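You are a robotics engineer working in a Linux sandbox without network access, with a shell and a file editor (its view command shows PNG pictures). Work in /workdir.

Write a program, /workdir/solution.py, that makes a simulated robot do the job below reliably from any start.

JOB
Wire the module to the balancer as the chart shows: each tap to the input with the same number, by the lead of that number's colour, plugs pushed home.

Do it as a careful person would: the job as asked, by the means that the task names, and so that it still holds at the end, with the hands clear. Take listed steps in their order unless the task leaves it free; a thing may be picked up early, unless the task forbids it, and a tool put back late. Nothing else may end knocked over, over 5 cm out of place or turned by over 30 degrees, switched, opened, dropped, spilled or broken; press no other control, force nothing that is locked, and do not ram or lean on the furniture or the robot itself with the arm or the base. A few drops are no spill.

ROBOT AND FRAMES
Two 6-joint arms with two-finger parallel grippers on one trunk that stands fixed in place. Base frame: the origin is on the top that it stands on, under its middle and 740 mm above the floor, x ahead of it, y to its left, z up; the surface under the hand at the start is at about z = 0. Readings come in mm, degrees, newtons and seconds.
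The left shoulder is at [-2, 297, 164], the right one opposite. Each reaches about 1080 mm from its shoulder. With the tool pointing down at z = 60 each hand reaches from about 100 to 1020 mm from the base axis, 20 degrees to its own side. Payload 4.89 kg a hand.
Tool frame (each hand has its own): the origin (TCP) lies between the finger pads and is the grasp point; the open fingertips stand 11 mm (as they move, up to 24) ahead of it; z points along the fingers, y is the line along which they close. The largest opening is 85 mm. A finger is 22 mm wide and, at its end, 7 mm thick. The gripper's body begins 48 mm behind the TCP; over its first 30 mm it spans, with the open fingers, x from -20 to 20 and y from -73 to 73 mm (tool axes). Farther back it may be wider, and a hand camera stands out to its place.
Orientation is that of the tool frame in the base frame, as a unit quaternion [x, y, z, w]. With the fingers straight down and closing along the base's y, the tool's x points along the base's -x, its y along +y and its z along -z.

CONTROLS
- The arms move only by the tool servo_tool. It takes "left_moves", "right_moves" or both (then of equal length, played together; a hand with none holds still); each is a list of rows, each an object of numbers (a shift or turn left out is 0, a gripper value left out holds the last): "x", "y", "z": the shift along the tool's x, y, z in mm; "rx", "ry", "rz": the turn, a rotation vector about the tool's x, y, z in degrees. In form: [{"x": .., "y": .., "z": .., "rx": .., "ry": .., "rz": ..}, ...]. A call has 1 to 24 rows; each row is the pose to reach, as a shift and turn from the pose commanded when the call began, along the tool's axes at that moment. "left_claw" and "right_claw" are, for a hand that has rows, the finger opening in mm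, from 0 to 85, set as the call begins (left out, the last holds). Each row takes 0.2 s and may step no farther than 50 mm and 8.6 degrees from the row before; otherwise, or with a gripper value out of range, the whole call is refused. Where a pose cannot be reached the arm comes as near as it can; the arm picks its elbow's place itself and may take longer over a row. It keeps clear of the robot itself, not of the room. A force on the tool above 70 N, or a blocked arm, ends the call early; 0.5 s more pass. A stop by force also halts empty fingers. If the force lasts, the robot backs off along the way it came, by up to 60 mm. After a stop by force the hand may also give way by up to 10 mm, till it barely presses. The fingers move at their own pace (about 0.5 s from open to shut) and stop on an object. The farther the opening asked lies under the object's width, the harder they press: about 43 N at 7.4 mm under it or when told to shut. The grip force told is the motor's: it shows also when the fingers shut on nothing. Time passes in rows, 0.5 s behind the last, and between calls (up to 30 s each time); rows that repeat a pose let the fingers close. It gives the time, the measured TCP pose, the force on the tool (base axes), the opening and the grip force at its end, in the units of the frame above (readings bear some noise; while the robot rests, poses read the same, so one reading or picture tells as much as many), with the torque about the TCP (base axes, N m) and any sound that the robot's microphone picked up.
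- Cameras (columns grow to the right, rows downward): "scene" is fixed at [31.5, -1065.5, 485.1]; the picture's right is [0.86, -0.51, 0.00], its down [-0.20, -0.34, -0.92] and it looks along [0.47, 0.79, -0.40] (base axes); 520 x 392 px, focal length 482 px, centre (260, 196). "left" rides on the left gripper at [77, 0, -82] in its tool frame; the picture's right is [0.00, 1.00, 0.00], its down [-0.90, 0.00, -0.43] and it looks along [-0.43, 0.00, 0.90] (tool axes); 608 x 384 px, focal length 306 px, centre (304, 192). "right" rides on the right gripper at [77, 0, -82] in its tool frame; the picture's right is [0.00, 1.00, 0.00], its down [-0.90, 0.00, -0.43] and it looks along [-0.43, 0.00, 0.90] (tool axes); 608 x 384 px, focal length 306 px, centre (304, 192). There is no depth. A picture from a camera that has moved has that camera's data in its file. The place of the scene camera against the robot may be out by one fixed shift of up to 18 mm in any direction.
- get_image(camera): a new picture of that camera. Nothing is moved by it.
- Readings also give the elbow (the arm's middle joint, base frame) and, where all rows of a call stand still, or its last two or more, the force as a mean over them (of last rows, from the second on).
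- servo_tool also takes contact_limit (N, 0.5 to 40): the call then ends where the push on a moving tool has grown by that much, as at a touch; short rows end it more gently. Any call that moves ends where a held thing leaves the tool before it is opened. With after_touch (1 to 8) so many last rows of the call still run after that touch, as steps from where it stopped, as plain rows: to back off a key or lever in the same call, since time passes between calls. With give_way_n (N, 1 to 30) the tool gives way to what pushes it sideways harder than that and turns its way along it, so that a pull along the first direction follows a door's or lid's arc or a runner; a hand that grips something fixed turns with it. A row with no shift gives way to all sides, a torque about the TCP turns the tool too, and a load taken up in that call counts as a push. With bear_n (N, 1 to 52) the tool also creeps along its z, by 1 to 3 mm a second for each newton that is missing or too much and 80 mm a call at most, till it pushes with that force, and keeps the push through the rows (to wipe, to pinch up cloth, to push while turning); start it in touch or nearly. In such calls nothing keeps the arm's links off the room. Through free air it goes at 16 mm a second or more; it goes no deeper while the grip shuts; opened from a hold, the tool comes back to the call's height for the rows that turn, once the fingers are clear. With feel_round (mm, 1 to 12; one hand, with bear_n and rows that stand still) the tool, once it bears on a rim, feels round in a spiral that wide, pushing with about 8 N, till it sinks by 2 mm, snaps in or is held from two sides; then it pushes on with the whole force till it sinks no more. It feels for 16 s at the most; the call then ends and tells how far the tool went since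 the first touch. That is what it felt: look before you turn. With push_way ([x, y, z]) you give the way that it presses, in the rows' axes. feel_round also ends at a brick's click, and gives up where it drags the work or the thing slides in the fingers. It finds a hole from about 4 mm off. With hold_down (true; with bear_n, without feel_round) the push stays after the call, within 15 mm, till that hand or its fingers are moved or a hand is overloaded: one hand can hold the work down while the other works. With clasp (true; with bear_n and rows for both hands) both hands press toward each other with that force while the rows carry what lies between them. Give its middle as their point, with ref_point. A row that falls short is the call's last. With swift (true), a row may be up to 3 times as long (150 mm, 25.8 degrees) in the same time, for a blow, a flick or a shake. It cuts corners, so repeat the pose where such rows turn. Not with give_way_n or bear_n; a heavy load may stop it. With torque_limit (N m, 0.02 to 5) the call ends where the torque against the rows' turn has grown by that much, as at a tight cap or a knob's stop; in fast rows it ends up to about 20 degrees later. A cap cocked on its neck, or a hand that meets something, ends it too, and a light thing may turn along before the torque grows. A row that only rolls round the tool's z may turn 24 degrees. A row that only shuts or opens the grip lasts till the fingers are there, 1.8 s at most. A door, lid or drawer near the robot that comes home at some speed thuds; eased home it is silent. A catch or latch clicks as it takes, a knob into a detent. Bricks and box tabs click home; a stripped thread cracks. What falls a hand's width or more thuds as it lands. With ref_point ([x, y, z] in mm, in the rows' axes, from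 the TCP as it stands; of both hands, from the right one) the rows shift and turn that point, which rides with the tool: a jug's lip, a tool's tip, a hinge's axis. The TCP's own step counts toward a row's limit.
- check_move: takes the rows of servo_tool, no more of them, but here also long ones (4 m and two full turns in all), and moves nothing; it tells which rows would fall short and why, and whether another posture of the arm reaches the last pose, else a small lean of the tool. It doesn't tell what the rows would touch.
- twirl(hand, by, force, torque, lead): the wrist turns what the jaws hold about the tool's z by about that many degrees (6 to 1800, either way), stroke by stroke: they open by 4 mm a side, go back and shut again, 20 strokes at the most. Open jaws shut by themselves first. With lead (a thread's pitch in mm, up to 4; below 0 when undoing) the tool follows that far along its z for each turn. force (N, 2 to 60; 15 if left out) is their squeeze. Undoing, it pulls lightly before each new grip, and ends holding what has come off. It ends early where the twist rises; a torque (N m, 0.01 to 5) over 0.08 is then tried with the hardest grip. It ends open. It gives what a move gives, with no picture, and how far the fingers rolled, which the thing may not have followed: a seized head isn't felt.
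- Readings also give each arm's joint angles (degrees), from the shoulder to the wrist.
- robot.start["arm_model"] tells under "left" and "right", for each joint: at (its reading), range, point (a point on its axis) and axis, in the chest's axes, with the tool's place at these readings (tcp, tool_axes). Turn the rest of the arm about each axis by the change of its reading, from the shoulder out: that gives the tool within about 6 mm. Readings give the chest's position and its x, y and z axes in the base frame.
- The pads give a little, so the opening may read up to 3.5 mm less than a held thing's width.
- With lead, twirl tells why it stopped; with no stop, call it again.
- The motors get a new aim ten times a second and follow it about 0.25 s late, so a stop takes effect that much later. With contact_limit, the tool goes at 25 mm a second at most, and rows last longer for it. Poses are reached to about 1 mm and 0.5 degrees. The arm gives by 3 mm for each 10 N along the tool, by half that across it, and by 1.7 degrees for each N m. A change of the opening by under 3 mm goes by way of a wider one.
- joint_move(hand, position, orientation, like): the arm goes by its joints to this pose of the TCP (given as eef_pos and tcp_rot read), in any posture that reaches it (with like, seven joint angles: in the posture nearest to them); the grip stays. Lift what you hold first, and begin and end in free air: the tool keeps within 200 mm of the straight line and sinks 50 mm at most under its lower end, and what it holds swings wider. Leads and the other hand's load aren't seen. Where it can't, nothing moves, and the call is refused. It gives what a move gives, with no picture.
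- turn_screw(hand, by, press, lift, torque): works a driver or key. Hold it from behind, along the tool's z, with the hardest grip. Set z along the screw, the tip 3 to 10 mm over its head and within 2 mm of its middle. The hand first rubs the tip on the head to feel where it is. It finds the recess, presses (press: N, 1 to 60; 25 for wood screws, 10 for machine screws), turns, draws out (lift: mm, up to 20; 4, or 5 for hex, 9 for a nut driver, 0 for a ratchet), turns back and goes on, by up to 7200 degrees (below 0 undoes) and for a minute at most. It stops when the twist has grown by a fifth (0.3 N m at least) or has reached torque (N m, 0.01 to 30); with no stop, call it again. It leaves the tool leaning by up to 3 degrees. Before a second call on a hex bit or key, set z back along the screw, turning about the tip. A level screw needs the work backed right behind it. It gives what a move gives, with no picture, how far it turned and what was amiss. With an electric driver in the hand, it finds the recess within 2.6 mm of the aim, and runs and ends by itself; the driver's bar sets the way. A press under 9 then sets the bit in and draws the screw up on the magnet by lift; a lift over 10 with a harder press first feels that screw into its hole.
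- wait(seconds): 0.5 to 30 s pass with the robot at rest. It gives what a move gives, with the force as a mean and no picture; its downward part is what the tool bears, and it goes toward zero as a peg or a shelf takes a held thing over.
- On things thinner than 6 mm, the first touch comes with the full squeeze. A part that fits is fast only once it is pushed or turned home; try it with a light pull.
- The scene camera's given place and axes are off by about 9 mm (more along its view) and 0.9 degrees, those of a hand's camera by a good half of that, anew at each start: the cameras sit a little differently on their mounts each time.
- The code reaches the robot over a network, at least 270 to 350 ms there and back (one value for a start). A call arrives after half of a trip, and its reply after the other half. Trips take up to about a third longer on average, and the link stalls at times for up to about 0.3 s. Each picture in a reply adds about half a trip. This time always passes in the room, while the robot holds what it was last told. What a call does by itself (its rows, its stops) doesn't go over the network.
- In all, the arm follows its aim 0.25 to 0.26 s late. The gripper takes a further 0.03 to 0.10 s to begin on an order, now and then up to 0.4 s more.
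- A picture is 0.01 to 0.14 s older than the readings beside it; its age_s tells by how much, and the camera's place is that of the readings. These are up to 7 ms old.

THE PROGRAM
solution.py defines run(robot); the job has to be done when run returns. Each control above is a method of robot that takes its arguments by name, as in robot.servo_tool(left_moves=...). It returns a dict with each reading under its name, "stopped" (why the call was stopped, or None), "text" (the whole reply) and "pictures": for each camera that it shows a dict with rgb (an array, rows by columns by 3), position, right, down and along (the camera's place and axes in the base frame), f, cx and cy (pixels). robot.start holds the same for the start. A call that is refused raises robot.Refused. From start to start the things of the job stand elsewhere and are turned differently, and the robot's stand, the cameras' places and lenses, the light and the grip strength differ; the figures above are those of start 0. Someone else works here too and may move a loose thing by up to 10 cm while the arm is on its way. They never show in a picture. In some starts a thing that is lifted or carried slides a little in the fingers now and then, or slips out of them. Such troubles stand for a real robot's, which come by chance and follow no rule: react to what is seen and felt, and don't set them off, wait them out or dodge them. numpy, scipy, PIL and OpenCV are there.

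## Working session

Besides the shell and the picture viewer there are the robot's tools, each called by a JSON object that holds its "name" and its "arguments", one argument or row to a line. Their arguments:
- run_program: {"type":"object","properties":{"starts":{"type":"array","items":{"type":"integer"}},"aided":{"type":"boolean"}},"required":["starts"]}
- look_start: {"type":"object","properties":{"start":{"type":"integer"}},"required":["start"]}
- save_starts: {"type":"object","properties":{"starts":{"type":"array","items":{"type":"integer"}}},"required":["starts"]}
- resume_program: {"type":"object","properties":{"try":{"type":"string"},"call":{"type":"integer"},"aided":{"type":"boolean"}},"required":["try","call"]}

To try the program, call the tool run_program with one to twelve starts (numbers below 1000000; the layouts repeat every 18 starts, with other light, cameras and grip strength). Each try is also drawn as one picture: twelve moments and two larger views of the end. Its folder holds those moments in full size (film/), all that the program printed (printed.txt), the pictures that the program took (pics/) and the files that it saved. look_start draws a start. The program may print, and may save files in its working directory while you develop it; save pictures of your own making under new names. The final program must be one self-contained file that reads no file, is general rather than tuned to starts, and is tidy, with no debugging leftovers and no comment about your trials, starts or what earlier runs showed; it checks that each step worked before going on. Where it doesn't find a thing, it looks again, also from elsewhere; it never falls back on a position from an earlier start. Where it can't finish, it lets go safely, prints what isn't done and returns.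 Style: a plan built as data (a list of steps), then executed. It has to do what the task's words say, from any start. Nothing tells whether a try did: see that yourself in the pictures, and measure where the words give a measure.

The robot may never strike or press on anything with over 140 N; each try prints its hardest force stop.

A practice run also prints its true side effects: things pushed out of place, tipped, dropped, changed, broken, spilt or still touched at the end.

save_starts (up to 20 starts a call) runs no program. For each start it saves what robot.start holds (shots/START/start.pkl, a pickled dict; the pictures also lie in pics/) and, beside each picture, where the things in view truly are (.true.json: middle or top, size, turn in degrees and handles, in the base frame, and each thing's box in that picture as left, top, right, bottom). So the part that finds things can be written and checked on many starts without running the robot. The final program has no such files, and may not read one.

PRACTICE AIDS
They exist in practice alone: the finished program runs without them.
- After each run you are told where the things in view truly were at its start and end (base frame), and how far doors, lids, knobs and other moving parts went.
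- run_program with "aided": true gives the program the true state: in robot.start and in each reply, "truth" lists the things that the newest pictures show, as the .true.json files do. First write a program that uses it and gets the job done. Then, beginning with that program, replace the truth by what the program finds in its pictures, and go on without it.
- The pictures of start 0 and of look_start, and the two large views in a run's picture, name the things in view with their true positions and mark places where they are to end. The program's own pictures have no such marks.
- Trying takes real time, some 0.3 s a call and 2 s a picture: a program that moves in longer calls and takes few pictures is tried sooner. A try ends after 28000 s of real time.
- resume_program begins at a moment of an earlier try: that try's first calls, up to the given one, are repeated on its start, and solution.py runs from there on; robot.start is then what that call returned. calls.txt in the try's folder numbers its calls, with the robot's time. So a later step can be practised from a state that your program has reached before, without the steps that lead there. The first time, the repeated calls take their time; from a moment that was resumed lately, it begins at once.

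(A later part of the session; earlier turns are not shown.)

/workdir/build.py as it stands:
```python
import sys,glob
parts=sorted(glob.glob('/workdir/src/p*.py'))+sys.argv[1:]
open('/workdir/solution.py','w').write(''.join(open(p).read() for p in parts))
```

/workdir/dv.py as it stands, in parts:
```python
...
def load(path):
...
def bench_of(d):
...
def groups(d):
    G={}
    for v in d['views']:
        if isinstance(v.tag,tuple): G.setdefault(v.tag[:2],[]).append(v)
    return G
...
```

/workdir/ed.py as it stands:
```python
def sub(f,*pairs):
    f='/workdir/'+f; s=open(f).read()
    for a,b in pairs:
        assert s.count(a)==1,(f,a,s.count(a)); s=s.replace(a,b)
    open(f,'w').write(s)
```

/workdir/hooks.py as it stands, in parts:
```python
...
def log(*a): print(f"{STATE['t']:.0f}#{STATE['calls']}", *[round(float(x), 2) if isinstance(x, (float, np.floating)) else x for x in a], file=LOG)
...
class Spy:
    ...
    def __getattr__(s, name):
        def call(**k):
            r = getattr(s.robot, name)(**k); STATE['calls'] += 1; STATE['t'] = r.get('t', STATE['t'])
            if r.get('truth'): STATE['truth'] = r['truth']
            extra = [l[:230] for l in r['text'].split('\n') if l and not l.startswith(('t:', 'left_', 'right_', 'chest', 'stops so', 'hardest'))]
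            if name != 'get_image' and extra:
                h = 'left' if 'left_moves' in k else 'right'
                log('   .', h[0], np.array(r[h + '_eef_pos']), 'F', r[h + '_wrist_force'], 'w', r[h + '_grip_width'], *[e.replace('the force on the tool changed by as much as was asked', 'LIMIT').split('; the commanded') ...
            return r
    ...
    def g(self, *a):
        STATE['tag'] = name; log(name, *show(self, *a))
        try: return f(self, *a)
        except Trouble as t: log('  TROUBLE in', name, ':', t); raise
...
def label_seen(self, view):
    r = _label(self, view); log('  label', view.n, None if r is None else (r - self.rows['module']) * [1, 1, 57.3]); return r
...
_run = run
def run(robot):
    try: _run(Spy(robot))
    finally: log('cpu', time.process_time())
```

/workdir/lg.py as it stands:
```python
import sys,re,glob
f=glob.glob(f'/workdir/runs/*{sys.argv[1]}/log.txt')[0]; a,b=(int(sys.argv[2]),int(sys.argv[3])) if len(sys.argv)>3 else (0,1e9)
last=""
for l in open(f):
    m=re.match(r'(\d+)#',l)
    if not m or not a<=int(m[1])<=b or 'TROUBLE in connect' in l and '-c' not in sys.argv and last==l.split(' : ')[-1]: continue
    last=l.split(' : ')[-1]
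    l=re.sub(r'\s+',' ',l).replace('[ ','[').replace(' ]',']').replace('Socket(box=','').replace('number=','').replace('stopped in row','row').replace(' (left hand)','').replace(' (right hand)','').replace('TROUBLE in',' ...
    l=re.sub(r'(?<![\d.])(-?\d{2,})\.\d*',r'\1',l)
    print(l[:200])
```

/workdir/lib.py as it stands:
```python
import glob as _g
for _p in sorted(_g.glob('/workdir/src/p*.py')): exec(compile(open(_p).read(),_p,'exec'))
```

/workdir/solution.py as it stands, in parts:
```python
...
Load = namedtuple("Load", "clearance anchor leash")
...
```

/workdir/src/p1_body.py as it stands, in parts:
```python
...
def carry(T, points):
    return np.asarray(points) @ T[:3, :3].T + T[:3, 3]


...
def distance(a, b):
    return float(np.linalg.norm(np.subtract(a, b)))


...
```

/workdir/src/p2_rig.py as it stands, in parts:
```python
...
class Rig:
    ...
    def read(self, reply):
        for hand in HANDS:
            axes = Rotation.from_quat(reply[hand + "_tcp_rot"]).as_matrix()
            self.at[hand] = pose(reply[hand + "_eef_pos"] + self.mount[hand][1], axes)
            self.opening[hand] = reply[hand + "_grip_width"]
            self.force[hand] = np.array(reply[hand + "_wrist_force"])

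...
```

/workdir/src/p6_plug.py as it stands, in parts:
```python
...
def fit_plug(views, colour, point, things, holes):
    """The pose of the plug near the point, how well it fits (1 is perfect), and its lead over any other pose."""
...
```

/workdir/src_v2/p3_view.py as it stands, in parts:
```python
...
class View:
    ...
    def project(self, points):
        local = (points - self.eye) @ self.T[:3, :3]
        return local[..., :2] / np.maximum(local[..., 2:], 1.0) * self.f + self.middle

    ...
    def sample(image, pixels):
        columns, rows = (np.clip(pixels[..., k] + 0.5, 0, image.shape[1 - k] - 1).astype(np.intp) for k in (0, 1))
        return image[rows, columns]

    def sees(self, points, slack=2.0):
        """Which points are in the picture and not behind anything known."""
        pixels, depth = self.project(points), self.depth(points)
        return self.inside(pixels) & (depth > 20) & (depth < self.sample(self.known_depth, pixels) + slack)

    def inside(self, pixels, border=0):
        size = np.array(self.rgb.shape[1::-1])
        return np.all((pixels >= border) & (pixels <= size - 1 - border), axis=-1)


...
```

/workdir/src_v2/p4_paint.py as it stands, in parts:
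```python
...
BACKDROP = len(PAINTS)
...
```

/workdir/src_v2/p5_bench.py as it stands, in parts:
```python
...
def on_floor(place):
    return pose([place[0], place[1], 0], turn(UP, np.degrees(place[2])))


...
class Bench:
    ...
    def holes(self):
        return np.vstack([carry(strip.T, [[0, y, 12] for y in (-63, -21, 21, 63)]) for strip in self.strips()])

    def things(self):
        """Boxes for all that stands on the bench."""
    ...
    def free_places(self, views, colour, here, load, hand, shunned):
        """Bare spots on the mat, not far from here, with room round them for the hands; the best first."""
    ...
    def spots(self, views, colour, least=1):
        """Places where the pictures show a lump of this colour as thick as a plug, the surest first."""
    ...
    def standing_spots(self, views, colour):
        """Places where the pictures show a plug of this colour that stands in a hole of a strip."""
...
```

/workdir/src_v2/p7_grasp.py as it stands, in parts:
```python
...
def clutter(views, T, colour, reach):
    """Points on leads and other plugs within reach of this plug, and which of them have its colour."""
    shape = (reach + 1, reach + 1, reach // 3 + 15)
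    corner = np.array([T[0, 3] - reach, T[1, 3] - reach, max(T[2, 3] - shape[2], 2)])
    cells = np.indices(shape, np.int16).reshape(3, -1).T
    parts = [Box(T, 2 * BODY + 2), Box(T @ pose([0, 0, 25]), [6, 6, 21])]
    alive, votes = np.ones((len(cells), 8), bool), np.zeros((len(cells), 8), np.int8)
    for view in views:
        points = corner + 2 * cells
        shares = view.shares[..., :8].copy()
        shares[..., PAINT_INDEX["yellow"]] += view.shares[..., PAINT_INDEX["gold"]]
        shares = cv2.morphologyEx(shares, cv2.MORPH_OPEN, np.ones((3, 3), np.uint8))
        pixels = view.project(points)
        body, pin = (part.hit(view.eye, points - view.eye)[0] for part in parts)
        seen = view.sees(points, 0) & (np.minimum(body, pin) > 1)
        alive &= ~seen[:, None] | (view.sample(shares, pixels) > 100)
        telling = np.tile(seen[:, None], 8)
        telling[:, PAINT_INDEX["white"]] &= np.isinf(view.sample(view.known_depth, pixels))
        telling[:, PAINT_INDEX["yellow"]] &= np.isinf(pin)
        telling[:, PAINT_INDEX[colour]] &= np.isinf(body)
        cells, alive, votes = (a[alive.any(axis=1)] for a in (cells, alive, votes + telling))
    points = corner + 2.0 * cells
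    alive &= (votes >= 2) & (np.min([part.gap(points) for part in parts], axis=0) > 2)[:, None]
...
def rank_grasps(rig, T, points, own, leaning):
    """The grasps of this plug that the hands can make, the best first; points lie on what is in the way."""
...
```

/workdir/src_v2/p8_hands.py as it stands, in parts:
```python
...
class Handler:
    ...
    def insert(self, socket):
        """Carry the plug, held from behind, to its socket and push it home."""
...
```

```bash
cd /workdir && cat > t24.py <<'E'
from dv import *
import time
for s in (0,3,4,5,12,14,16,17):
    d=load(f'runs/010_start{s}/data.pkl'); b=bench_of(d); out=[]
    for v in d['views'][:13]:
        if v.eye[2]>380 and v.inside(v.project(carry(on_floor(b.rows['module']),[[45,100,100],[45,-100,100]])),3).all():
            r=b.label_seen(v); out.append(None if r is None else tuple(np.round((r-b.rows['module'])*[1,1,57.3],1).tolist()))
    print(s,out)
    if s in(0,5):
      for key,V in list(groups(d).items())[:3]:
        b.see(V); sp=[x for x in b.spots(V,key[0]) if distance(x[0][:2],V[0].tag[2][:2])<45]
        if not sp: continue
        f=fit_plug(V,key[0],sp[0][0],b.things(),b.holes()); ts=[]
        for reach in(60,120):
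            t=time.process_time(); c=clutter(V,f.T,key[0],reach); t1=time.process_time(); g=rank_grasps(b.rig,f.T,*c,reach>60); ts.append((len(c[0]),round(t1-t,1),round(time.process_time()-t1,1),g and (g[0].kind,round(g[0].merit,1))))
        print('  ',key,ts)
      side=b.see([v for v in d['views'] if v.tag=='side'][:2]); t=time.process_time()
      print(list(b.free_places(side,'red',np.array([300,-400,5.]),Load(25,None,335),'right',[]))[:3],time.process_time()-t, b.standing_spots(side,'yellow'))
import resource; print(resource.getrusage(0).ru_maxrss/1e3)
E
python3 t24.py 2>&1 | sed 's/np.float64//g;s/array//g'| cut -c1-220
```

```text
0 [(-0.1, -0.5, -0.0), None, None]
   ('yellow', 0) [(154, 0.5, 0.4, ('pin', (-0.4))), (2251, 4.1, 1.5, ('pin', (-0.4)))]
   ('yellow', 1) [(1672, 0.3, 0.3, ('top', (3.8))), (4370, 3.7, 0.8, ('top', (3.8)))]
   ('green', 0) [(161, 0.3, 0.4, ('pin', (3.2))), (2262, 4.4, 1.3, ('pin', (3.2)))]
[([ 339.82, -430.78,    3.  ]), ([ 379.82, -406.78,    3.  ]), ([ 351.82, -474.78,    3.  ])] 0.07399747999999917 [([ 480.84, -457.77,   40.  ])]
3 [(0.0, -0.5, -0.0), None, (0.0, 0.4, -0.1)]
4 [(0.4, 1.7, -0.0), (-0.0, 0.2, 0.1), (-0.1, -0.0, -0.0)]
5 [None, (0.1, 0.3, -0.1), None, (0.2, 5.8, 0.1), (-0.2, 2.9, 0.1)]
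   ('yellow', 0) [(1832, 0.4, 0.6, ('pin', (-1.0))), (2526, 4.4, 1.9, ('pin', (-1.0)))]
   ('yellow', 1) [(1468, 0.3, 0.5, ('top', (4.8))), (2538, 3.7, 1.7, ('top', (4.8)))]
   ('green', 0) [(2563, 0.2, 0.4, ('top', (4.7))), (5718, 3.0, 1.0, ('top', (4.7)))]
[([ 341.  , -401.95,    3.  ]), ([ 285.  , -189.95,    3.  ]), ([ 341.  , -449.95,    3.  ])] 0.06243303999999483 [([ 430.03, -208.93,   40.  ])]
12 [(-0.2, 1.1, 0.1), (-0.0, 0.0, -0.0), (-0.1, 0.2, -0.0)]
14 [(-0.1, 1.0, 0.2), (-0.2, -0.8, 0.1), (-0.2, -3.3, 0.2)]
16 [(0.0, -0.6, -0.1), None, (-0.1, 5.0, -0.0)]
17 [None, (-0.2, 1.3, -0.0), (-0.1, 0.0, 0.0)]
476.024
```

```bash
cd /workdir && python3 - <<'E'
from ed import sub
sub('src/p7_grasp.py',('''    alive, votes = np.ones((len(cells), 8), bool), np.zeros((len(cells), 8), np.int8)
    for view in views:
        points = corner + 2 * cells
''','''    for view in views:
        painted = view.shares[..., :BACKDROP].max(axis=2) > 50
        cells = np.vstack([some[view.sample(painted, view.project(corner + 2 * some)) | ~view.sees(corner + 2 * some, 0)]
                           for some in np.array_split(cells, len(cells) // 50000 + 1)])
    alive, votes = np.ones((len(cells), 8), bool), np.zeros((len(cells), 8), np.int8)
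    for view in views:
        points = corner + 2 * cells
'''))
E
python3 t24.py 2>&1 | sed 's/np.float64//g;s/array//g'| cut -c1-220 | grep -v "^[0-9]* \[\|^\["; free -m; grep -n "out of reach" runs/013_start0/*.txt | head -2 | cut -c1-300; cat runs/013_start0/printed.txt | head -5;  cat runs/014_start4/printed.txt | head -30 | cut -c1-200
```

```text
   ('yellow', 0) [(154, 0.1, 0.3, ('pin', (-0.4))), (2251, 3.0, 1.1, ('pin', (-0.4)))]
   ('yellow', 1) [(1668, 0.1, 0.3, ('top', (3.8))), (4366, 0.9, 0.6, ('top', (3.8)))]
   ('green', 0) [(161, 0.2, 0.5, ('pin', (3.2))), (2262, 3.0, 1.0, ('pin', (3.2)))]
   ('yellow', 0) [(1828, 0.2, 0.6, ('pin', (-1.0))), (2522, 2.0, 1.7, ('pin', (-1.0)))]
   ('yellow', 1) [(1468, 0.1, 0.3, ('top', (4.8))), (2538, 1.5, 1.3, ('top', (4.8)))]
   ('green', 0) [(2563, 0.1, 0.3, ('top', (4.7))), (5718, 1.3, 1.3, ('top', (4.7)))]
457.328
               total        used        free      shared  buff/cache   available
Mem:            3991         385        3389          13         439        3606
Swap:              0           0           0
wire lead 1: there is no place to hand the plug over
wire lead 1: there is no place to hand the plug over
wire lead 2: its plug cannot be reached
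wire lead 2: its plug cannot be reached
wire lead 2: the fingers shut to 0.0 mm
t: 165.4
left_eef_pos: [399.8, 520.2, 383.8]
left_tcp_rot: [-0.004, 1.0, 0.003, -0.003]
left_wrist_force: [0.1, -0.5, 0.0]
left_ft_torque: [0.0, -0.02, 0.01]
left_grip_width: 22.2
left_grip_force: 0.1
left_joint angles: [-38.3, -21.7, 0.0, 101.9, 80.1, 90.5, -37.8]
left_elbow: [-61.6, 317.8, 559.7]
right_eef_pos: [277.4, 306.4, 183.8]
right_tcp_rot: [0.003, 1.0, 0.002, 0.002]
right_wrist_force: [0.9, -1.1, -0.5]
right_ft_torque: [-0.01, -0.01, 0.02]
right_grip_width: 13.3
right_grip_force: 31.3
right_joint angles: [63.2, 37.8, 0.0, 63.1, 101.2, 90.1, 63.5]
right_elbow: [169.4, -182.0, 500.5]
right hand out of reach, approached as far as the arm can: row 12 (row 12: the arm would meet the other arm; short by 33.0 mm and 0.0 degrees)
right joints allow a turn about the tool's z of: [110.0, -230.0]
chest position: [0.1, -0.2, 163.9]
chest axes: [[1.0, 0.0, 0.0], [0.0, 1.0, 0.0], [0.0, 0.0, 1.0]]
```

```bash
cd /workdir && python3 - <<'E'
from ed import sub
sub('hooks.py',("'chest', 'stops so', 'hardest'))]","'chest', 'stops so', 'hardest', 'left joints', 'right joints'))]"),
("            if r.get('truth'): STATE['truth'] = r['truth']\n","            if r.get('truth'): STATE['truth'] = r['truth']\n            if STATE['t'] > 3000: raise TimeoutError\n"),
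("    try: _run(Spy(robot))\n","    try: _run(Spy(robot))\n    except TimeoutError: print('dev time limit')\n"),
("finally: log('cpu', time.process_time())","finally: import resource; log('cpu', time.process_time(), 'MB', resource.getrusage(0).ru_maxrss // 1000)\ndef print(*a, file=None, _print=print, **k):\n    if file is None:\n        log('PRINT', *a)\n        if not a[0].startswith('wire lead'): _print(*a)\n    else: _print(*a, file=file, **k)"))
E
python3 build.py hooks.py && mkdir -p /tmp/x && cd /tmp/x && python3 -c "
import sys; sys.path.insert(0,'/workdir'); import solution; solution.print('wire lead x'); solution.print('hi'); print(open('log.txt').read())"
```

```text
hi
0#0 PRINT wire lead x
0#0 PRINT hi
```

{"name": "run_program", "arguments": {
  "starts": [0,1,2,3,4,5,6,8,9,12,14,16],
  "aided": true
}}

```text
start 0: the program ran to its end; ended at 2279 s after 1101 calls; force stops 0; side effects: none; picture: runs/015_start0/film.png
truly, at the start (base frame, mm): black lead middle [334.0, 79.0, 18.0]; black plug middle [503.0, 103.0, 31.0], turned 148.0 degrees; brown lead middle [420.0, 208.0, 4.0]; brown plug middle [539.0, 188.0, 9.0], turned -52.0 degrees; brown plug middle [284.0, 283.0, 7.0], turned -123.0 degrees; red lead middle [399.0, 62.0, 18.0]; red plug middle [532.0, 24.0, 14.0], turned 133.0 degrees; red plug middle [260.0, 17.0, 31.0], turned 90.0 degrees; orange lead middle [432.0, 62.0, 18.0]; orange plug middle [531.0, 49.0, 8.0], turned -34.0 degrees; orange plug middle [260.0, 59.0, 31.0], turned 90.0 degrees; yellow lead middle [348.0, -516.0, 15.0]; yellow plug middle [480.0, -459.0, 31.0], turned 90.0 degrees; yellow plug middle [204.0, -484.0, 8.0], turned -16.0 degrees; green lead middle [520.0, -397.0, 21.0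]; green plug middle [650.0, -441.0, 7.0], turned -64.0 degrees
truly, at the end (base frame, mm): black lead middle [411.0, -66.0, 98.0]; black plug middle [455.0, -50.0, 110.0], turned 84.0 degrees; black plug middle [275.0, -91.0, 62.0], turned 89.0 degrees; brown lead middle [397.0, -79.0, 79.0]; brown plug middle [275.0, -122.0, 62.0], turned -88.0 degrees; brown plug middle [453.0, -80.0, 110.0], turned -83.0 degrees; red lead middle [393.0, -95.0, 81.0]; red plug middle [451.0, -112.0, 107.0], turned 84.0 degrees; red plug middle [275.0, -153.0, 62.0], turned 90.0 degrees; orange lead middle [358.0, -196.0, 81.0]; orange plug middle [275.0, -184.0, 62.0], turned -88.0 degrees; orange plug middle [449.0, -143.0, 107.0], turned -92.0 degrees; yellow lead middle [320.0, -178.0, 86.0]; yellow plug middle [275.0, -215.0, 62.0], turned -94.0 degrees; yellow plug middle [448.0, -174.0, 107.0], turned -94.0 degrees; green lead middle [350.0, -266.0, 52.0]
All eight leads are wired.

start 1: the program ran to its end; ended at 3012 s after 1528 calls; force stops 1, the hardest at 70 N; side effects: tap lead green b is still touched; picture: runs/015_start1/film.png
truly, at the start (base frame, mm): black lead middle [288.0, 301.0, 16.0]; black plug middle [430.0, 251.0, 31.0], turned 90.0 degrees; black plug middle [164.0, 235.0, 7.0], turned 8.0 degrees; brown lead middle [287.0, 331.0, 15.0]; brown plug middle [430.0, 293.0, 31.0], turned 90.0 degrees; red lead middle [269.0, 188.0, 10.0]; red plug middle [356.0, 199.0, 7.0], turned 41.0 degrees; red plug middle [151.0, 150.0, 7.0], turned -149.0 degrees; orange lead middle [298.0, 238.0, 12.0]; orange plug middle [430.0, 209.0, 31.0], turned 90.0 degrees; orange plug middle [185.0, 183.0, 31.0], turned 57.0 degrees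; yellow lead middle [377.0, -319.0, 19.0]; yellow plug middle [501.0, -306.0, 7.0], turned 117.0 degrees; yellow plug middle [210.0, -309.0, 31.0], turned 90.0 degrees; green lead middle [318.0, -304.0, 11.0]; green plug middle [397.0, -316.0, 12.0], turned -63.0 degrees
truly, at the end (base frame, mm): black lead middle [308.0, 65.0, 84.0]; black plug middle [225.0, 59.0, 62.0], turned -90.0 degrees; black plug middle [417.0, 12.0, 107.0], turned -96.0 degrees; brown lead middle [335.0, 35.0, 45.0]; brown plug middle [225.0, 28.0, 62.0], turned -90.0 degrees; brown plug middle [416.0, -19.0, 107.0], turned -95.0 degrees; red lead middle [315.0, -7.0, 51.0]; red plug middle [415.0, -50.0, 107.0], turned 84.0 degrees; red plug middle [225.0, -4.0, 62.0], turned 88.0 degrees; orange lead middle [276.0, -83.0, 71.0]; orange plug middle [225.0, -34.0, 65.0], turned -89.0 degrees; orange plug middle [414.0, -81.0, 107.0], turned -97.0 degrees; yellow lead middle [308.0, -134.0, 63.0]; yellow plug middle [225.0, -66.0, 62.0], turned -89.0 degrees; yellow plug middle [413.0, -112.0, 107.0], turned -90.0 degrees; green lead middle [351.0, -411.0, 93.0]
dev time limit

start 2: the program ran to its end; ended at 3007 s after 1490 calls; force stops 4, the hardest at 70 N; side effects: tap lead yellow a is still touched; picture: runs/015_start2/film.png
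truly, at the start (base frame, mm): black lead middle [402.0, 141.0, 15.0]; black plug middle [530.0, 90.0, 7.0], turned 61.0 degrees; black plug middle [236.0, 93.0, 31.0], turned 129.0 degrees; brown lead middle [255.0, 162.0, 5.0]; brown plug middle [373.0, 85.0, 10.0], turned 92.0 degrees; brown plug middle [103.0, 160.0, 7.0], turned -22.0 degrees; red lead middle [407.0, 64.0, 13.0]; red plug middle [538.0, -7.0, 8.0], turned 161.0 degrees; red plug middle [303.0, 39.0, 7.0], turned 160.0 degrees; orange lead middle [314.0, 104.0, 19.0]; orange plug middle [480.0, 59.0, 31.0], turned 90.0 degrees; orange plug middle [215.0, 50.0, 12.0], turned -87.0 degrees; yellow lead middle [413.0, -466.0, 24.0]; yellow plug middle [543.0, -459.0, 7.0], turned 5.0 degrees; green lead middle [275.0, -349.0, 42.0]; blue lead middle [329.0, -660.0, 5.0]
truly, at the end (base frame, mm): black lead middle [354.0, -49.0, 44.0]; black plug middle [442.0, -98.0, 107.0], turned 93.0 degrees; black plug middle [275.0, -91.0, 62.0], turned 90.0 degrees; brown lead middle [406.0, -106.0, 96.0]; brown plug middle [445.0, -129.0, 107.0], turned 93.0 degrees; brown plug middle [275.0, -123.0, 65.0], turned 94.0 degrees; red lead middle [345.0, -119.0, 78.0]; red plug middle [447.0, -160.0, 110.0], turned 101.0 degrees; red plug middle [275.0, -153.0, 65.0], turned 87.0 degrees; orange lead middle [396.0, -185.0, 93.0]; orange plug middle [275.0, -184.0, 62.0], turned -91.0 degrees; orange plug middle [450.0, -191.0, 107.0], turned -86.0 degrees; yellow lead middle [364.0, -589.0, 55.0]; yellow plug middle [483.0, -739.0, 94.0], turned -118.0 degrees; green lead middle [347.0, -240.0, 94.0]; green plug middle [455.0, -253.0, 107.0], turned 95.0 degrees
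dev time limit

start 3: the program ran to its end; ended at 3002 s after 1471 calls; force stops 2, the hardest at 70 N; side effects: none; picture: runs/015_start3/film.png
truly, at the start (base frame, mm): black lead middle [446.0, 332.0, 22.0]; black plug middle [564.0, 306.0, 7.0], turned -160.0 degrees; black plug middle [260.0, 301.0, 31.0], turned 90.0 degrees; brown lead middle [403.0, 402.0, 8.0]; brown plug middle [485.0, 419.0, 8.0], turned 7.0 degrees; red lead middle [424.0, 182.0, 4.0]; red plug middle [487.0, 171.0, 10.0], turned -26.0 degrees; red plug middle [343.0, 79.0, 7.0], turned 68.0 degrees; orange lead middle [401.0, 321.0, 15.0]; orange plug middle [545.0, 285.0, 7.0], turned -176.0 degrees; orange plug middle [260.0, 259.0, 31.0], turned 89.0 degrees; yellow lead middle [406.0, -256.0, 21.0]; yellow plug middle [531.0, -272.0, 7.0], turned -167.0 degrees; yellow plug middle [223.0, -257.0, 14.0], turned -60.0 degrees; green lead middle [377.0, -213.0, 21.0]; green plug middle [541.0, -188.0, 8.0], turned -133.0 degrees
truly, at the end (base frame, mm): black plug middle [275.0, 108.0, 62.0], turned -90.0 degrees; brown plug middle [275.0, 77.0, 62.0], turned 89.0 degrees; yellow lead middle [394.0, -317.0, 24.0]; yellow plug middle [546.0, -371.0, 7.0], turned 99.0 degrees; yellow plug middle [222.0, -257.0, 22.0], turned -103.0 degrees; green lead middle [337.0, -27.0, 93.0]; green plug middle [459.0, -47.0, 107.0], turned 89.0 degrees; blue lead middle [388.0, -80.0, 82.0]; blue plug middle [459.0, -78.0, 107.0], turned -88.0 degrees; white lead middle [379.0, -315.0, 15.0]; white plug middle [449.0, -318.0, 11.0], turned 15.0 degrees; white plug middle [368.0, -324.0, 7.0], turned -33.0 degrees; wiring chart middle [703.0, -16.0, 133.0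], turned -87.0 degrees; battery module middle [473.0, -1.0, 50.0], turned -89.0 degrees
dev time limit

start 4: the program ran to its end; ended at 2363 s after 1170 calls; force stops 1, the hardest at 70 N; side effects: none; picture: runs/015_start4/film.png
truly, at the start (base frame, mm): black lead middle [414.0, 538.0, 16.0]; black plug middle [574.0, 490.0, 7.0], turned 168.0 degrees; black plug middle [260.0, 501.0, 31.0], turned 90.0 degrees; brown lead middle [428.0, 659.0, 3.0]; brown plug middle [280.0, 611.0, 7.0], turned 36.0 degrees; red lead middle [272.0, 398.0, 16.0]; red plug middle [391.0, 423.0, 7.0], turned -114.0 degrees; red plug middle [172.0, 283.0, 7.0], turned 37.0 degrees; orange lead middle [395.0, 516.0, 14.0]; orange plug middle [539.0, 469.0, 8.0], turned 171.0 degrees; orange plug middle [260.0, 459.0, 31.0], turned 90.0 degrees; yellow lead middle [294.0, -65.0, 27.0]; yellow plug middle [480.0, -59.0, 31.0], turned 90.0 degrees; yellow plug middle [187.0, -48.0, 7.0], turned -34.0 degrees; green lead middle [233.0, 30.0, 17.0]; green plug middle [327.0, 31.0, 7.0], turned -47.0 degrees
truly, at the end (base frame, mm): black lead middle [377.0, 275.0, 68.0]; black plug middle [275.0, 308.0, 62.0], turned -90.0 degrees; black plug middle [468.0, 338.0, 107.0], turned -100.0 degrees; brown lead middle [375.0, 249.0, 46.0]; brown plug middle [275.0, 277.0, 62.0], turned -91.0 degrees; brown plug middle [462.0, 307.0, 107.0], turned -100.0 degrees; red lead middle [347.0, 224.0, 79.0]; red plug middle [275.0, 247.0, 65.0], turned -117.0 degrees; red plug middle [455.0, 277.0, 107.0], turned -101.0 degrees; orange lead middle [363.0, 212.0, 55.0]; orange plug middle [275.0, 216.0, 62.0], turned -90.0 degrees; orange plug middle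 [449.0, 246.0, 107.0], turned -100.0 degrees; yellow lead middle [405.0, 172.0, 97.0]; yellow plug middle [275.0, 185.0, 62.0], turned -125.0 degrees; yellow plug middle [443.0, 216.0, 107.0], turned -115.0 degrees; green lead middle [388.0, 120.0, 90.0]
All eight leads are wired.

start 5: the program ran to its end; ended at 3001 s after 1518 calls; force stops 0; side effects: none; picture: runs/015_start5/film.png
truly, at the start (base frame, mm): black lead middle [320.0, 410.0, 12.0]; black plug middle [430.0, 351.0, 31.0], turned 90.0 degrees; black plug middle [210.0, 351.0, 31.0], turned 90.0 degrees; brown lead middle [383.0, 424.0, 10.0]; brown plug middle [490.0, 370.0, 7.0], turned -149.0 degrees; brown plug middle [210.0, 393.0, 31.0], turned 90.0 degrees; red lead middle [367.0, 302.0, 18.0]; red plug middle [359.0, 233.0, 8.0], turned -35.0 degrees; red plug middle [263.0, 280.0, 7.0], turned 25.0 degrees; orange lead middle [370.0, 322.0, 18.0]; orange plug middle [504.0, 297.0, 7.0], turned -111.0 degrees; orange plug middle [210.0, 309.0, 31.0], turned 90.0 degrees; yellow lead middle [271.0, -248.0, 21.0]; yellow plug middle [430.0, -209.0, 31.0], turned 90.0 degrees; yellow plug middle [131.0, -208.0, 7.0], turned -20.0 degrees; green lead middle [272.0, -205.0, 20.0]
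truly, at the end (base frame, mm): black lead middle [335.0, 166.0, 48.0]; black plug middle [225.0, 159.0, 62.0], turned -89.0 degrees; black plug middle [422.0, 139.0, 107.0], turned -92.0 degrees; brown lead middle [341.0, 142.0, 67.0]; brown plug middle [422.0, 108.0, 107.0], turned 88.0 degrees; brown plug middle [225.0, 128.0, 62.0], turned 106.0 degrees; red lead middle [342.0, 101.0, 53.0]; red plug middle [421.0, 77.0, 107.0], turned 88.0 degrees; red plug middle [225.0, 97.0, 62.0], turned 92.0 degrees; orange lead middle [318.0, 16.0, 57.0]; orange plug middle [225.0, 66.0, 62.0], turned -88.0 degrees; orange plug middle [421.0, 46.0, 107.0], turned -89.0 degrees; yellow lead middle [367.0, 53.0, 120.0]; yellow plug middle [225.0, 35.0, 62.0], turned -85.0 degrees; yellow plug middle [421.0, 15.0, 107.0], turned 81.0 degrees; green lead middle [313.0, -28.0, 65.0]
dev time limit

start 6: the program did not end by itself; ended at 1670 s after 790 calls; force stops 0; side effects: the physics blew up; tap lead black is still touched; tap lead brown is still touched; tap lead red is still touched; tap lead yellow is still touched; tap lead green is still touched; picture: runs/015_start6/film.png
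truly, at the start (base frame, mm): black lead middle [295.0, 518.0, 18.0]; black plug middle [480.0, 501.0, 31.0], turned 90.0 degrees; black plug middle [173.0, 547.0, 8.0], turned -144.0 degrees; brown lead middle [385.0, 598.0, 10.0]; brown plug middle [523.0, 576.0, 8.0], turned -105.0 degrees; brown plug middle [267.0, 684.0, 7.0], turned -116.0 degrees; red lead middle [273.0, 428.0, 16.0]; red plug middle [332.0, 397.0, 8.0], turned -100.0 degrees; red plug middle [214.0, 361.0, 7.0], turned -157.0 degrees; orange lead middle [343.0, 511.0, 14.0]; orange plug middle [480.0, 459.0, 31.0], turned 90.0 degrees; orange plug middle [198.0, 468.0, 8.0], turned 30.0 degrees; yellow lead middle [343.0, -109.0, 14.0]; yellow plug middle [480.0, -59.0, 31.0], turned 90.0 degrees; yellow plug middle [205.0, -42.0, 8.0], turned -53.0 degrees; green lead middle [318.0, -26.0, 19.0]

start 8: the program ran to its end; ended at 2474 s after 1207 calls; force stops 0; side effects: none; picture: runs/015_start8/film.png
truly, at the start (base frame, mm): black lead middle [384.0, 354.0, 13.0]; black plug middle [516.0, 309.0, 17.0], turned 27.0 degrees; black plug middle [260.0, 301.0, 31.0], turned 90.0 degrees; brown lead middle [366.0, 348.0, 12.0]; brown plug middle [482.0, 400.0, 9.0], turned -32.0 degrees; brown plug middle [186.0, 292.0, 8.0], turned 9.0 degrees; red lead middle [434.0, 221.0, 11.0]; red plug middle [530.0, 183.0, 7.0], turned -115.0 degrees; red plug middle [392.0, 196.0, 7.0], turned 104.0 degrees; orange lead middle [395.0, 260.0, 24.0]; orange plug middle [543.0, 282.0, 7.0], turned -169.0 degrees; orange plug middle [228.0, 237.0, 25.0], turned 0.0 degrees; yellow lead middle [418.0, -312.0, 23.0]; yellow plug middle [543.0, -281.0, 7.0], turned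 -149.0 degrees; yellow plug middle [260.0, -259.0, 31.0], turned 90.0 degrees; green lead middle [437.0, -207.0, 29.0]
truly, at the end (base frame, mm): black lead middle [361.0, 165.0, 90.0]; black plug middle [275.0, 108.0, 62.0], turned -91.0 degrees; black plug middle [423.0, 126.0, 107.0], turned -84.0 degrees; brown lead middle [317.0, 89.0, 78.0]; brown plug middle [275.0, 77.0, 64.0], turned -91.0 degrees; brown plug middle [427.0, 95.0, 107.0], turned -84.0 degrees; red lead middle [336.0, 48.0, 66.0]; red plug middle [275.0, 46.0, 63.0], turned -94.0 degrees; red plug middle [430.0, 64.0, 107.0], turned -81.0 degrees; orange lead middle [339.0, 36.0, 69.0]; orange plug middle [434.0, 34.0, 107.0], turned 18.0 degrees; orange plug middle [275.0, 15.0, 62.0], turned 92.0 degrees; yellow lead middle [344.0, -35.0, 66.0]; yellow plug middle [275.0, -16.0, 62.0], turned -90.0 degrees; yellow plug middle [438.0, 3.0, 107.0], turned -90.0 degrees; green lead middle [382.0, -41.0, 102.0]
All eight leads are wired.

start 9: the program ran to its end; ended at 3000 s after 1531 calls; force stops 0; side effects: none; picture: runs/015_start9/film.png
truly, at the start (base frame, mm): black lead middle [336.0, 245.0, 16.0]; black plug middle [480.0, 201.0, 31.0], turned 90.0 degrees; black plug middle [191.0, 181.0, 8.0], turned 30.0 degrees; brown lead middle [247.0, 227.0, 16.0]; brown plug middle [363.0, 125.0, 10.0], turned 128.0 degrees; brown plug middle [116.0, 279.0, 7.0], turned -80.0 degrees; red lead middle [359.0, 116.0, 24.0]; red plug middle [523.0, 122.0, 8.0], turned 126.0 degrees; orange lead middle [370.0, 218.0, 12.0]; orange plug middle [480.0, 159.0, 31.0], turned 90.0 degrees; orange plug middle [260.0, 159.0, 31.0], turned 90.0 degrees; yellow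 lead middle [370.0, -418.0, 12.0]; yellow plug middle [480.0, -359.0, 31.0], turned 90.0 degrees; yellow plug middle [260.0, -359.0, 31.0], turned 90.0 degrees; green lead middle [416.0, -284.0, 18.0]; green plug middle [568.0, -338.0, 7.0], turned 108.0 degrees
truly, at the end (base frame, mm): black lead middle [420.0, 111.0, 35.0]; black plug middle [448.0, 20.0, 108.0], turned -4.0 degrees; black plug middle [332.0, 143.0, 21.0], turned -45.0 degrees; brown lead middle [376.0, -23.0, 113.0]; brown plug middle [445.0, -11.0, 110.0], turned 85.0 degrees; brown plug middle [275.0, -22.0, 63.0], turned 150.0 degrees; red lead middle [395.0, 50.0, 59.0]; red plug middle [442.0, -42.0, 109.0], turned 30.0 degrees; red plug middle [386.0, 57.0, 7.0], turned 3.0 degrees; orange lead middle [360.0, -57.0, 50.0]; orange plug middle [275.0, -84.0, 63.0], turned -117.0 degrees; orange plug middle [440.0, -72.0, 107.0], turned -94.0 degrees; yellow lead middle [350.0, -98.0, 49.0]; yellow plug middle [275.0, -115.0, 62.0], turned -89.0 degrees; yellow plug middle [437.0, -103.0, 107.0], turned -96.0 degrees; green lead middle [393.0, -168.0, 80.0]
dev time limit

start 12: the program ran to its end; ended at 2206 s after 1062 calls; force stops 0; side effects: none; picture: runs/015_start12/film.png
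truly, at the start (base frame, mm): black lead middle [298.0, 507.0, 17.0]; black plug middle [480.0, 501.0, 31.0], turned 90.0 degrees; brown lead middle [354.0, 637.0, 5.0]; brown plug middle [526.0, 622.0, 7.0], turned 152.0 degrees; brown plug middle [211.0, 621.0, 7.0], turned -74.0 degrees; red lead middle [301.0, 458.0, 12.0]; red plug middle [371.0, 375.0, 7.0], turned 145.0 degrees; orange lead middle [311.0, 468.0, 21.0]; orange plug middle [480.0, 459.0, 31.0], turned 90.0 degrees; orange plug middle [214.0, 466.0, 9.0], turned -91.0 degrees; yellow lead middle [314.0, -86.0, 22.0]; yellow plug middle [480.0, -59.0, 31.0], turned 90.0 degrees; yellow plug middle [184.0, -62.0, 7.0], turned 83.0 degrees; green lead middle [333.0, 35.0, 23.0]; green plug middle [451.0, 8.0, 16.0], turned -36.0 degrees; green plug middle [192.0, 76.0, 7.0], turned 91.0 degrees
truly, at the end (base frame, mm): black lead middle [406.0, 308.0, 71.0]; black plug middle [275.0, 309.0, 62.0], turned -90.0 degrees; black plug middle [435.0, 289.0, 107.0], turned -82.0 degrees; brown lead middle [361.0, 267.0, 78.0]; brown plug middle [275.0, 277.0, 65.0], turned -87.0 degrees; brown plug middle [440.0, 258.0, 107.0], turned -82.0 degrees; red lead middle [329.0, 259.0, 73.0]; red plug middle [444.0, 227.0, 107.0], turned 98.0 degrees; red plug middle [275.0, 247.0, 66.0], turned 102.0 degrees; orange lead middle [366.0, 248.0, 61.0]; orange plug middle [275.0, 216.0, 62.0], turned -40.0 degrees; orange plug middle [449.0, 197.0, 107.0], turned -84.0 degrees; yellow lead middle [385.0, 185.0, 91.0]; yellow plug middle [275.0, 184.0, 62.0], turned -89.0 degrees; yellow plug middle [453.0, 166.0, 107.0], turned -81.0 degrees; green lead middle [395.0, 152.0, 107.0]
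All eight leads are wired.

start 14: the program ran to its end; ended at 2116 s after 1024 calls; force stops 1, the hardest at 70 N; side effects: none; picture: runs/015_start14/film.png
truly, at the start (base frame, mm): black lead middle [340.0, 343.0, 14.0]; black plug middle [480.0, 301.0, 31.0], turned 90.0 degrees; black plug middle [207.0, 273.0, 8.0], turned 13.0 degrees; brown lead middle [408.0, 364.0, 4.0]; brown plug middle [579.0, 358.0, 7.0], turned -139.0 degrees; red lead middle [263.0, 165.0, 12.0]; red plug middle [369.0, 107.0, 7.0], turned -132.0 degrees; red plug middle [122.0, 165.0, 7.0], turned -15.0 degrees; orange lead middle [335.0, 231.0, 24.0]; orange plug middle [504.0, 249.0, 31.0], turned -169.0 degrees; orange plug middle [163.0, 246.0, 7.0], turned 120.0 degrees; yellow lead middle [338.0, -294.0, 16.0]; yellow plug middle [480.0, -259.0, 31.0], turned 90.0 degrees; yellow plug middle [220.0, -262.0, 7.0], turned 48.0 degrees; green lead middle [454.0, -239.0, 30.0]; green plug middle [521.0, -191.0, 7.0], turned 146.0 degrees
truly, at the end (base frame, mm): black lead middle [362.0, 66.0, 112.0]; black plug middle [275.0, 108.0, 62.0], turned -90.0 degrees; black plug middle [465.0, 108.0, 110.0], turned -91.0 degrees; brown lead middle [398.0, 70.0, 98.0]; brown plug middle [275.0, 77.0, 62.0], turned -91.0 degrees; brown plug middle [465.0, 77.0, 107.0], turned -76.0 degrees; red lead middle [366.0, 44.0, 56.0]; red plug middle [275.0, 46.0, 62.0], turned -91.0 degrees; red plug middle [465.0, 46.0, 107.0], turned -88.0 degrees; orange lead middle [332.0, 33.0, 80.0]; orange plug middle [275.0, 15.0, 62.0], turned -93.0 degrees; orange plug middle [465.0, 15.0, 107.0], turned -91.0 degrees; yellow lead middle [381.0, -42.0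, 70.0]; yellow plug middle [275.0, -15.0, 62.0], turned -89.0 degrees; yellow plug middle [465.0, -16.0, 107.0], turned -91.0 degrees; green lead middle [385.0, -54.0, 79.0]
All eight leads are wired.

start 16: the program ran to its end; ended at 2700 s after 1356 calls; force stops 1, the hardest at 70 N; side effects: none; picture: runs/015_start16/film.png
truly, at the start (base frame, mm): black lead middle [405.0, 245.0, 16.0]; black plug middle [556.0, 194.0, 8.0], turned 166.0 degrees; black plug middle [260.0, 201.0, 31.0], turned 90.0 degrees; brown lead middle [370.0, 324.0, 9.0]; brown plug middle [490.0, 279.0, 7.0], turned 100.0 degrees; brown plug middle [260.0, 243.0, 31.0], turned 90.0 degrees; red lead middle [437.0, 90.0, 12.0]; red plug middle [559.0, 98.0, 7.0], turned -148.0 degrees; orange lead middle [317.0, 65.0, 4.0]; orange plug middle [495.0, 58.0, 7.0], turned -148.0 degrees; orange plug middle [193.0, 103.0, 9.0], turned -141.0 degrees; yellow lead middle [452.0, -362.0, 27.0]; yellow plug middle [575.0, -347.0, 7.0], turned 171.0 degrees; yellow plug middle [260.0, -359.0, 31.0], turned 90.0 degrees; green lead middle [448.0, -267.0, 12.0]; green plug middle [554.0, -222.0, 7.0], turned -94.0 degrees
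truly, at the end (base frame, mm): black lead middle [384.0, 16.0, 85.0]; black plug middle [275.0, 9.0, 62.0], turned -89.0 degrees; black plug middle [436.0, -26.0, 110.0], turned -92.0 degrees; brown lead middle [388.0, -7.0, 62.0]; brown plug middle [436.0, -57.0, 107.0], turned 91.0 degrees; brown plug middle [275.0, -23.0, 62.0], turned 89.0 degrees; red lead middle [382.0, -76.0, 74.0]; red plug middle [275.0, -53.0, 62.0], turned -89.0 degrees; red plug middle [437.0, -88.0, 110.0], turned -96.0 degrees; orange lead middle [359.0, -81.0, 83.0]; orange plug middle [437.0, -119.0, 111.0], turned 91.0 degrees; orange plug middle [275.0, -84.0, 62.0], turned 86.0 degrees; yellow lead middle [300.0, -125.0, 78.0]; yellow plug middle [275.0, -115.0, 62.0], turned -90.0 degrees; yellow plug middle [437.0, -150.0, 107.0], turned -92.0 degrees; green lead middle [359.0, -222.0, 88.0]
All eight leads are wired.
```

```bash
cd /workdir; for s in 0 1 2 3 4 5 6 8 9 12 14 16; do echo "== $s $(grep -c 'connect =' runs/015_start$s/log.txt) connects; $(tail -1 runs/015_start$s/log.txt)"; grep PRINT runs/015_start$s/log.txt | sed 's/#[0-9]* PRINT//;s/wire lead /L/;s/the fingers //;s/its plug //' | cut -c1-44 | tr '\n' ';'; echo; done
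```

```text
== 0 27 connects; 2278#1101 cpu 126.89 MB 237
155 L4: shut to 0.2 mm;286 L3: shut to 0.2 mm;373 L3: cannot be taken where it lies;403 L3: met something on the way in;788 L2: the plug could not be handed over;1227 L5: shut to 0.1 mm;2278 All eight leads are wired.;
== 1 40 connects; 3012#1528 cpu 171.45 MB 239
1357 L6: the plug does not come up;1389 L6: the plug does not come up;1426 L6: the plug does not come up;1443 L6: cannot be taken where it lies;1471 L6: met something on the way in;1504 L6: met something on the way in;1535 L6: met something on the way in;1566 L7: met something on the way in;2410 L6: cannot be taken where it lies;2474 L6: the plug does not come up;2546 L6: the plug does not come up;2617 L6: the plug does not come up;2668 L6: cannot be taken where it lies;2756 L6: the right hand was stopped on its w;2794 L6: the right hand was stopped on its w;3012 dev time limit;
== 2 38 connects; 3007#1490 cpu 187.66 MB 299
825 L1: met something on the way in;949 L1: met something on the way in;1162 L1: shut to 0.2 mm;1342 L5: the plug does not come up;1491 L5: the plug does not come up;1542 L5: the plug does not come up;1584 L5: cannot be taken where it lies;1648 L5: the right hand was stopped on its w;1703 L5: the right hand was stopped on its w;1744 L5: the right hand was stopped on its w;2732 L5: the right hand was stopped on its w;2776 L5: the right hand was stopped on its w;2829 L5: the right hand was stopped on its w;2875 L5: the right hand was stopped on its w;2915 L5: the right hand was stopped on its w;2957 L5: the right hand was stopped on its w;3007 dev time limit;
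== 3 47 connects; 3001#1471 cpu 189.19 MB 234
238 L3: shut to 0.0 mm;280 L3: the plug does not come up;317 L3: shut to 0.2 mm;948 L5: the left hand was stopped on its way;1142 L5: the plug does not come up;1181 L5: the plug slipped in the right hand;1218 L5: the plug does not come up;1248 L5: cannot be taken where it lies;1324 L5: the right hand was stopped on its w;1374 L5: the right hand was stopped on its w;1508 L6: shut to 0.0 mm;1900 L7: shut to 0.0 mm;2287 L8: the plug slipped in the left hand;2327 L8: the plug does not come up;2392 L8: the plug slipped in the left hand;2433 L8: the plug does not come up;2522 L8: the left hand was stopped on its wa;2659 L8: shut to 0.0 mm;2692 L8: the right hand was stopped on its w;2869 L5: the right hand was stopped on its w;2897 L5: met something on the way in;2946 L5: the right hand was stopped on its w;2992 L5: the right hand was stopped on its w;3001 dev time limit;
== 4 27 connects; 2363#1170 cpu 117.92 MB 238
300 L3: the right hand finds no clear way;2363 All eight leads are wired.;
== 5 35 connects; 3001#1518 cpu 267.35 MB 225
539 L2: met something on the way in;712 L2: shut to 0.0 mm;763 L2: the left hand was stopped on its way;1684 L8: the plug slipped in the left hand;1739 L8: the right hand was stopped on its w;1799 L8: the plug does not come up;1848 L8: cannot be taken where it lies;1993 L8: the plug does not come up;2061 L8: shut to 0.0 mm;2198 L8: the plug does not come up;2589 L8: the right hand was stopped on its w;2627 L8: cannot be taken where it lies;2779 L8: shut to 0.0 mm;2928 L8: shut to 0.2 mm;3001 dev time limit;
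== 6 23 connects; 1670#790 give_up
357 L3: met something on the way in;402 L3: met something on the way in;882 L1: no loose plug of it was found;1028 L1: no loose plug of it was found;1540 L6: shut to 0.0 mm;1567 L6: met something on the way in;1587 L6: cannot be taken where it lies;1614 L6: met something on the way in;1670 L6: the left hand was stopped on its wa;
== 8 32 connects; 2473#1207 cpu 131.36 MB 240
268 L4: the right hand was stopped on its wa;622 L3: met something on the way in;650 L3: met something on the way in;738 L3: met something on the way in;754 L3: cannot be taken where it lies;1276 L1: the plug does not come up;1316 L1: the plug does not come up;1508 L5: shut to 0.1 mm;1538 L5: shut to 0.0 mm;2473 All eight leads are wired.;
== 9 47 connects; 3000#1531 cpu 246.78 MB 249
688 L2: shut to 0.2 mm;862 L2: shut to 0.1 mm;1142 L2: shut to 0.0 mm;1217 L2: shut to 0.0 mm;1289 L2: shut to 0.0 mm;1322 L2: the left hand was stopped on its wa;1574 L1: no loose plug of it was found;1708 L1: the left hand was stopped on its wa;1785 L1: the left hand was stopped on its wa;1876 L1: the left hand was stopped on its wa;1906 L1: met something on the way in;2009 L1: cannot be taken where it lies;2171 L1: the plug could not be handed over;2724 L7: the plug slipped in the right hand;2766 L7: the plug does not come up;2805 L7: the plug does not come up;2848 L7: cannot be taken where it lies;2895 L7: met something on the way in;3000 dev time limit;
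== 12 27 connects; 2206#1062 cpu 112.63 MB 243
212 L4: met something on the way in;1346 L6: the right hand was stopped on its w;1493 L6: the plug does not come up;2206 All eight leads are wired.;
== 14 24 connects; 2116#1024 cpu 105.48 MB 237
2116 All eight leads are wired.;
== 16 35 connects; 2700#1356 cpu 141.5 MB 243
155 L4: cannot be taken where it lies;325 L4: the plug could not be handed over;872 L2: met something on the way in;1129 L1: the left hand was stopped on its wa;1654 L6: cannot be taken where it lies;1713 L6: the right hand was stopped on its w;2315 L8: shut to 0.1 mm;2357 L8: shut to 0.0 mm;2700 All eight leads are wired.;
```

```bash
cd /workdir && python3 lg.py 015_start0 2100 2300 | cut -c1-170
```

```text
2106#1001 . l [441 -265 133] F [-1.4, 0.9, 23] w 12 heard: snap 
2106#1001 pushed True [0.5 -0.1 2.3] boot 176 
2110#1003 find_module_again 
2117#1007 label 217 None 
2119#1009 label 218 None 
2121#1011 label 219 None 
2124#1013 label 220 None 
2126#1015 label 221 None 
2134#1018 . r [277 -91 110] F [-0.8, -0.5, 2.1] w 0.0 row 10: LIMIT 
2136#1019 press balancer, 0) True 
2142#1023 . r [276 -121 110] F [-0.2, 0.2, 1.9] w 0.0 row 10: LIMIT 
2144#1024 press balancer, 1) True 
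2150#1027 . r [277 -152 111] F [0.8, -0.2, 1.7] w 0.0 row 10: LIMIT 
2151#1028 press balancer, 2) True 
2158#1032 . r [276 -184 110] F [1.0, 0.0, 1.0] w 0.0 row 10: LIMIT 
2159#1033 press balancer, 3) True 
2165#1036 . r [276 -214 113] F [1.1, 0.5, 7.6] w 0.0 row 10: LIMIT 
2167#1037 . r [277 -214 113] F [1.2, -0.1, 7.0] w 0.0 row 4: LIMIT 
2168#1038 press balancer, 4) True 
2175#1042 . r [275 -246 110] F [0.9, 0.2, 1.7] w 0.0 row 11: LIMIT 
2176#1043 press balancer, 5) True 
2182#1046 . r [275 -276 110] F [1.1, 0.6, 2.1] w 0.0 row 10: LIMIT 
2184#1047 press balancer, 6) True 
2191#1051 . r [277 -307 110] F [0.3, 0.4, 0.6] w 0.0 row 10: LIMIT 
2192#1052 press balancer, 7) True 
2206#1059 . r [456 -48 158] F [-0.7, 0.2, 2.4] w 0.0 row 10: LIMIT 
2208#1060 . r [456 -48 157] F [0.2, 0.1, 5.3] w 0.0 heard: snap row 7: LIMIT 
2210#1061 press module, 0) True 
2217#1065 . r [453 -81 159] F [0.4, 0.6, 4.7] w 0.0 row 10: LIMIT 
2219#1066 . r [454 -80 158] F [-0.6, 1.6, 5.7] w 0.0 row 7: LIMIT 
2220#1067 press module, 1) True 
2227#1071 . r [453 -111 155] F [-0.2, -0.3, 1.7] w 0.0 row 10: LIMIT 
2228#1072 press module, 2) True 
2235#1076 . r [450 -142 155] F [-0.7, -0.2, 0.6] w 0.0 row 10: LIMIT 
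2237#1077 press module, 3) True 
2244#1081 . r [448 -173 155] F [-0.4, 0.5, 1.7] w 0.0 row 10: LIMIT 
2245#1082 press module, 4) True 
2251#1085 . r [446 -204 156] F [0.2, -0.3, 1.0] w 0.0 row 10: LIMIT 
2252#1086 press module, 5) True 
2259#1090 . r [444 -235 156] F [-0.3, -0.2, 1.8] w 0.0 row 10: LIMIT 
2260#1091 press module, 6) True 
2269#1095 . r [443 -265 157] F [0.3, 0.3, 4.7] w 0.0 row 10: LIMIT 
2271#1096 . r [443 -265 157] F [0.2, 0.6, 5.5] w 0.0 row 5: LIMIT 
2272#1097 press module, 7) True 
2278#1101 PRINT All eight leads are wired. 
2278#1101 cpu 126 MB 237 
```

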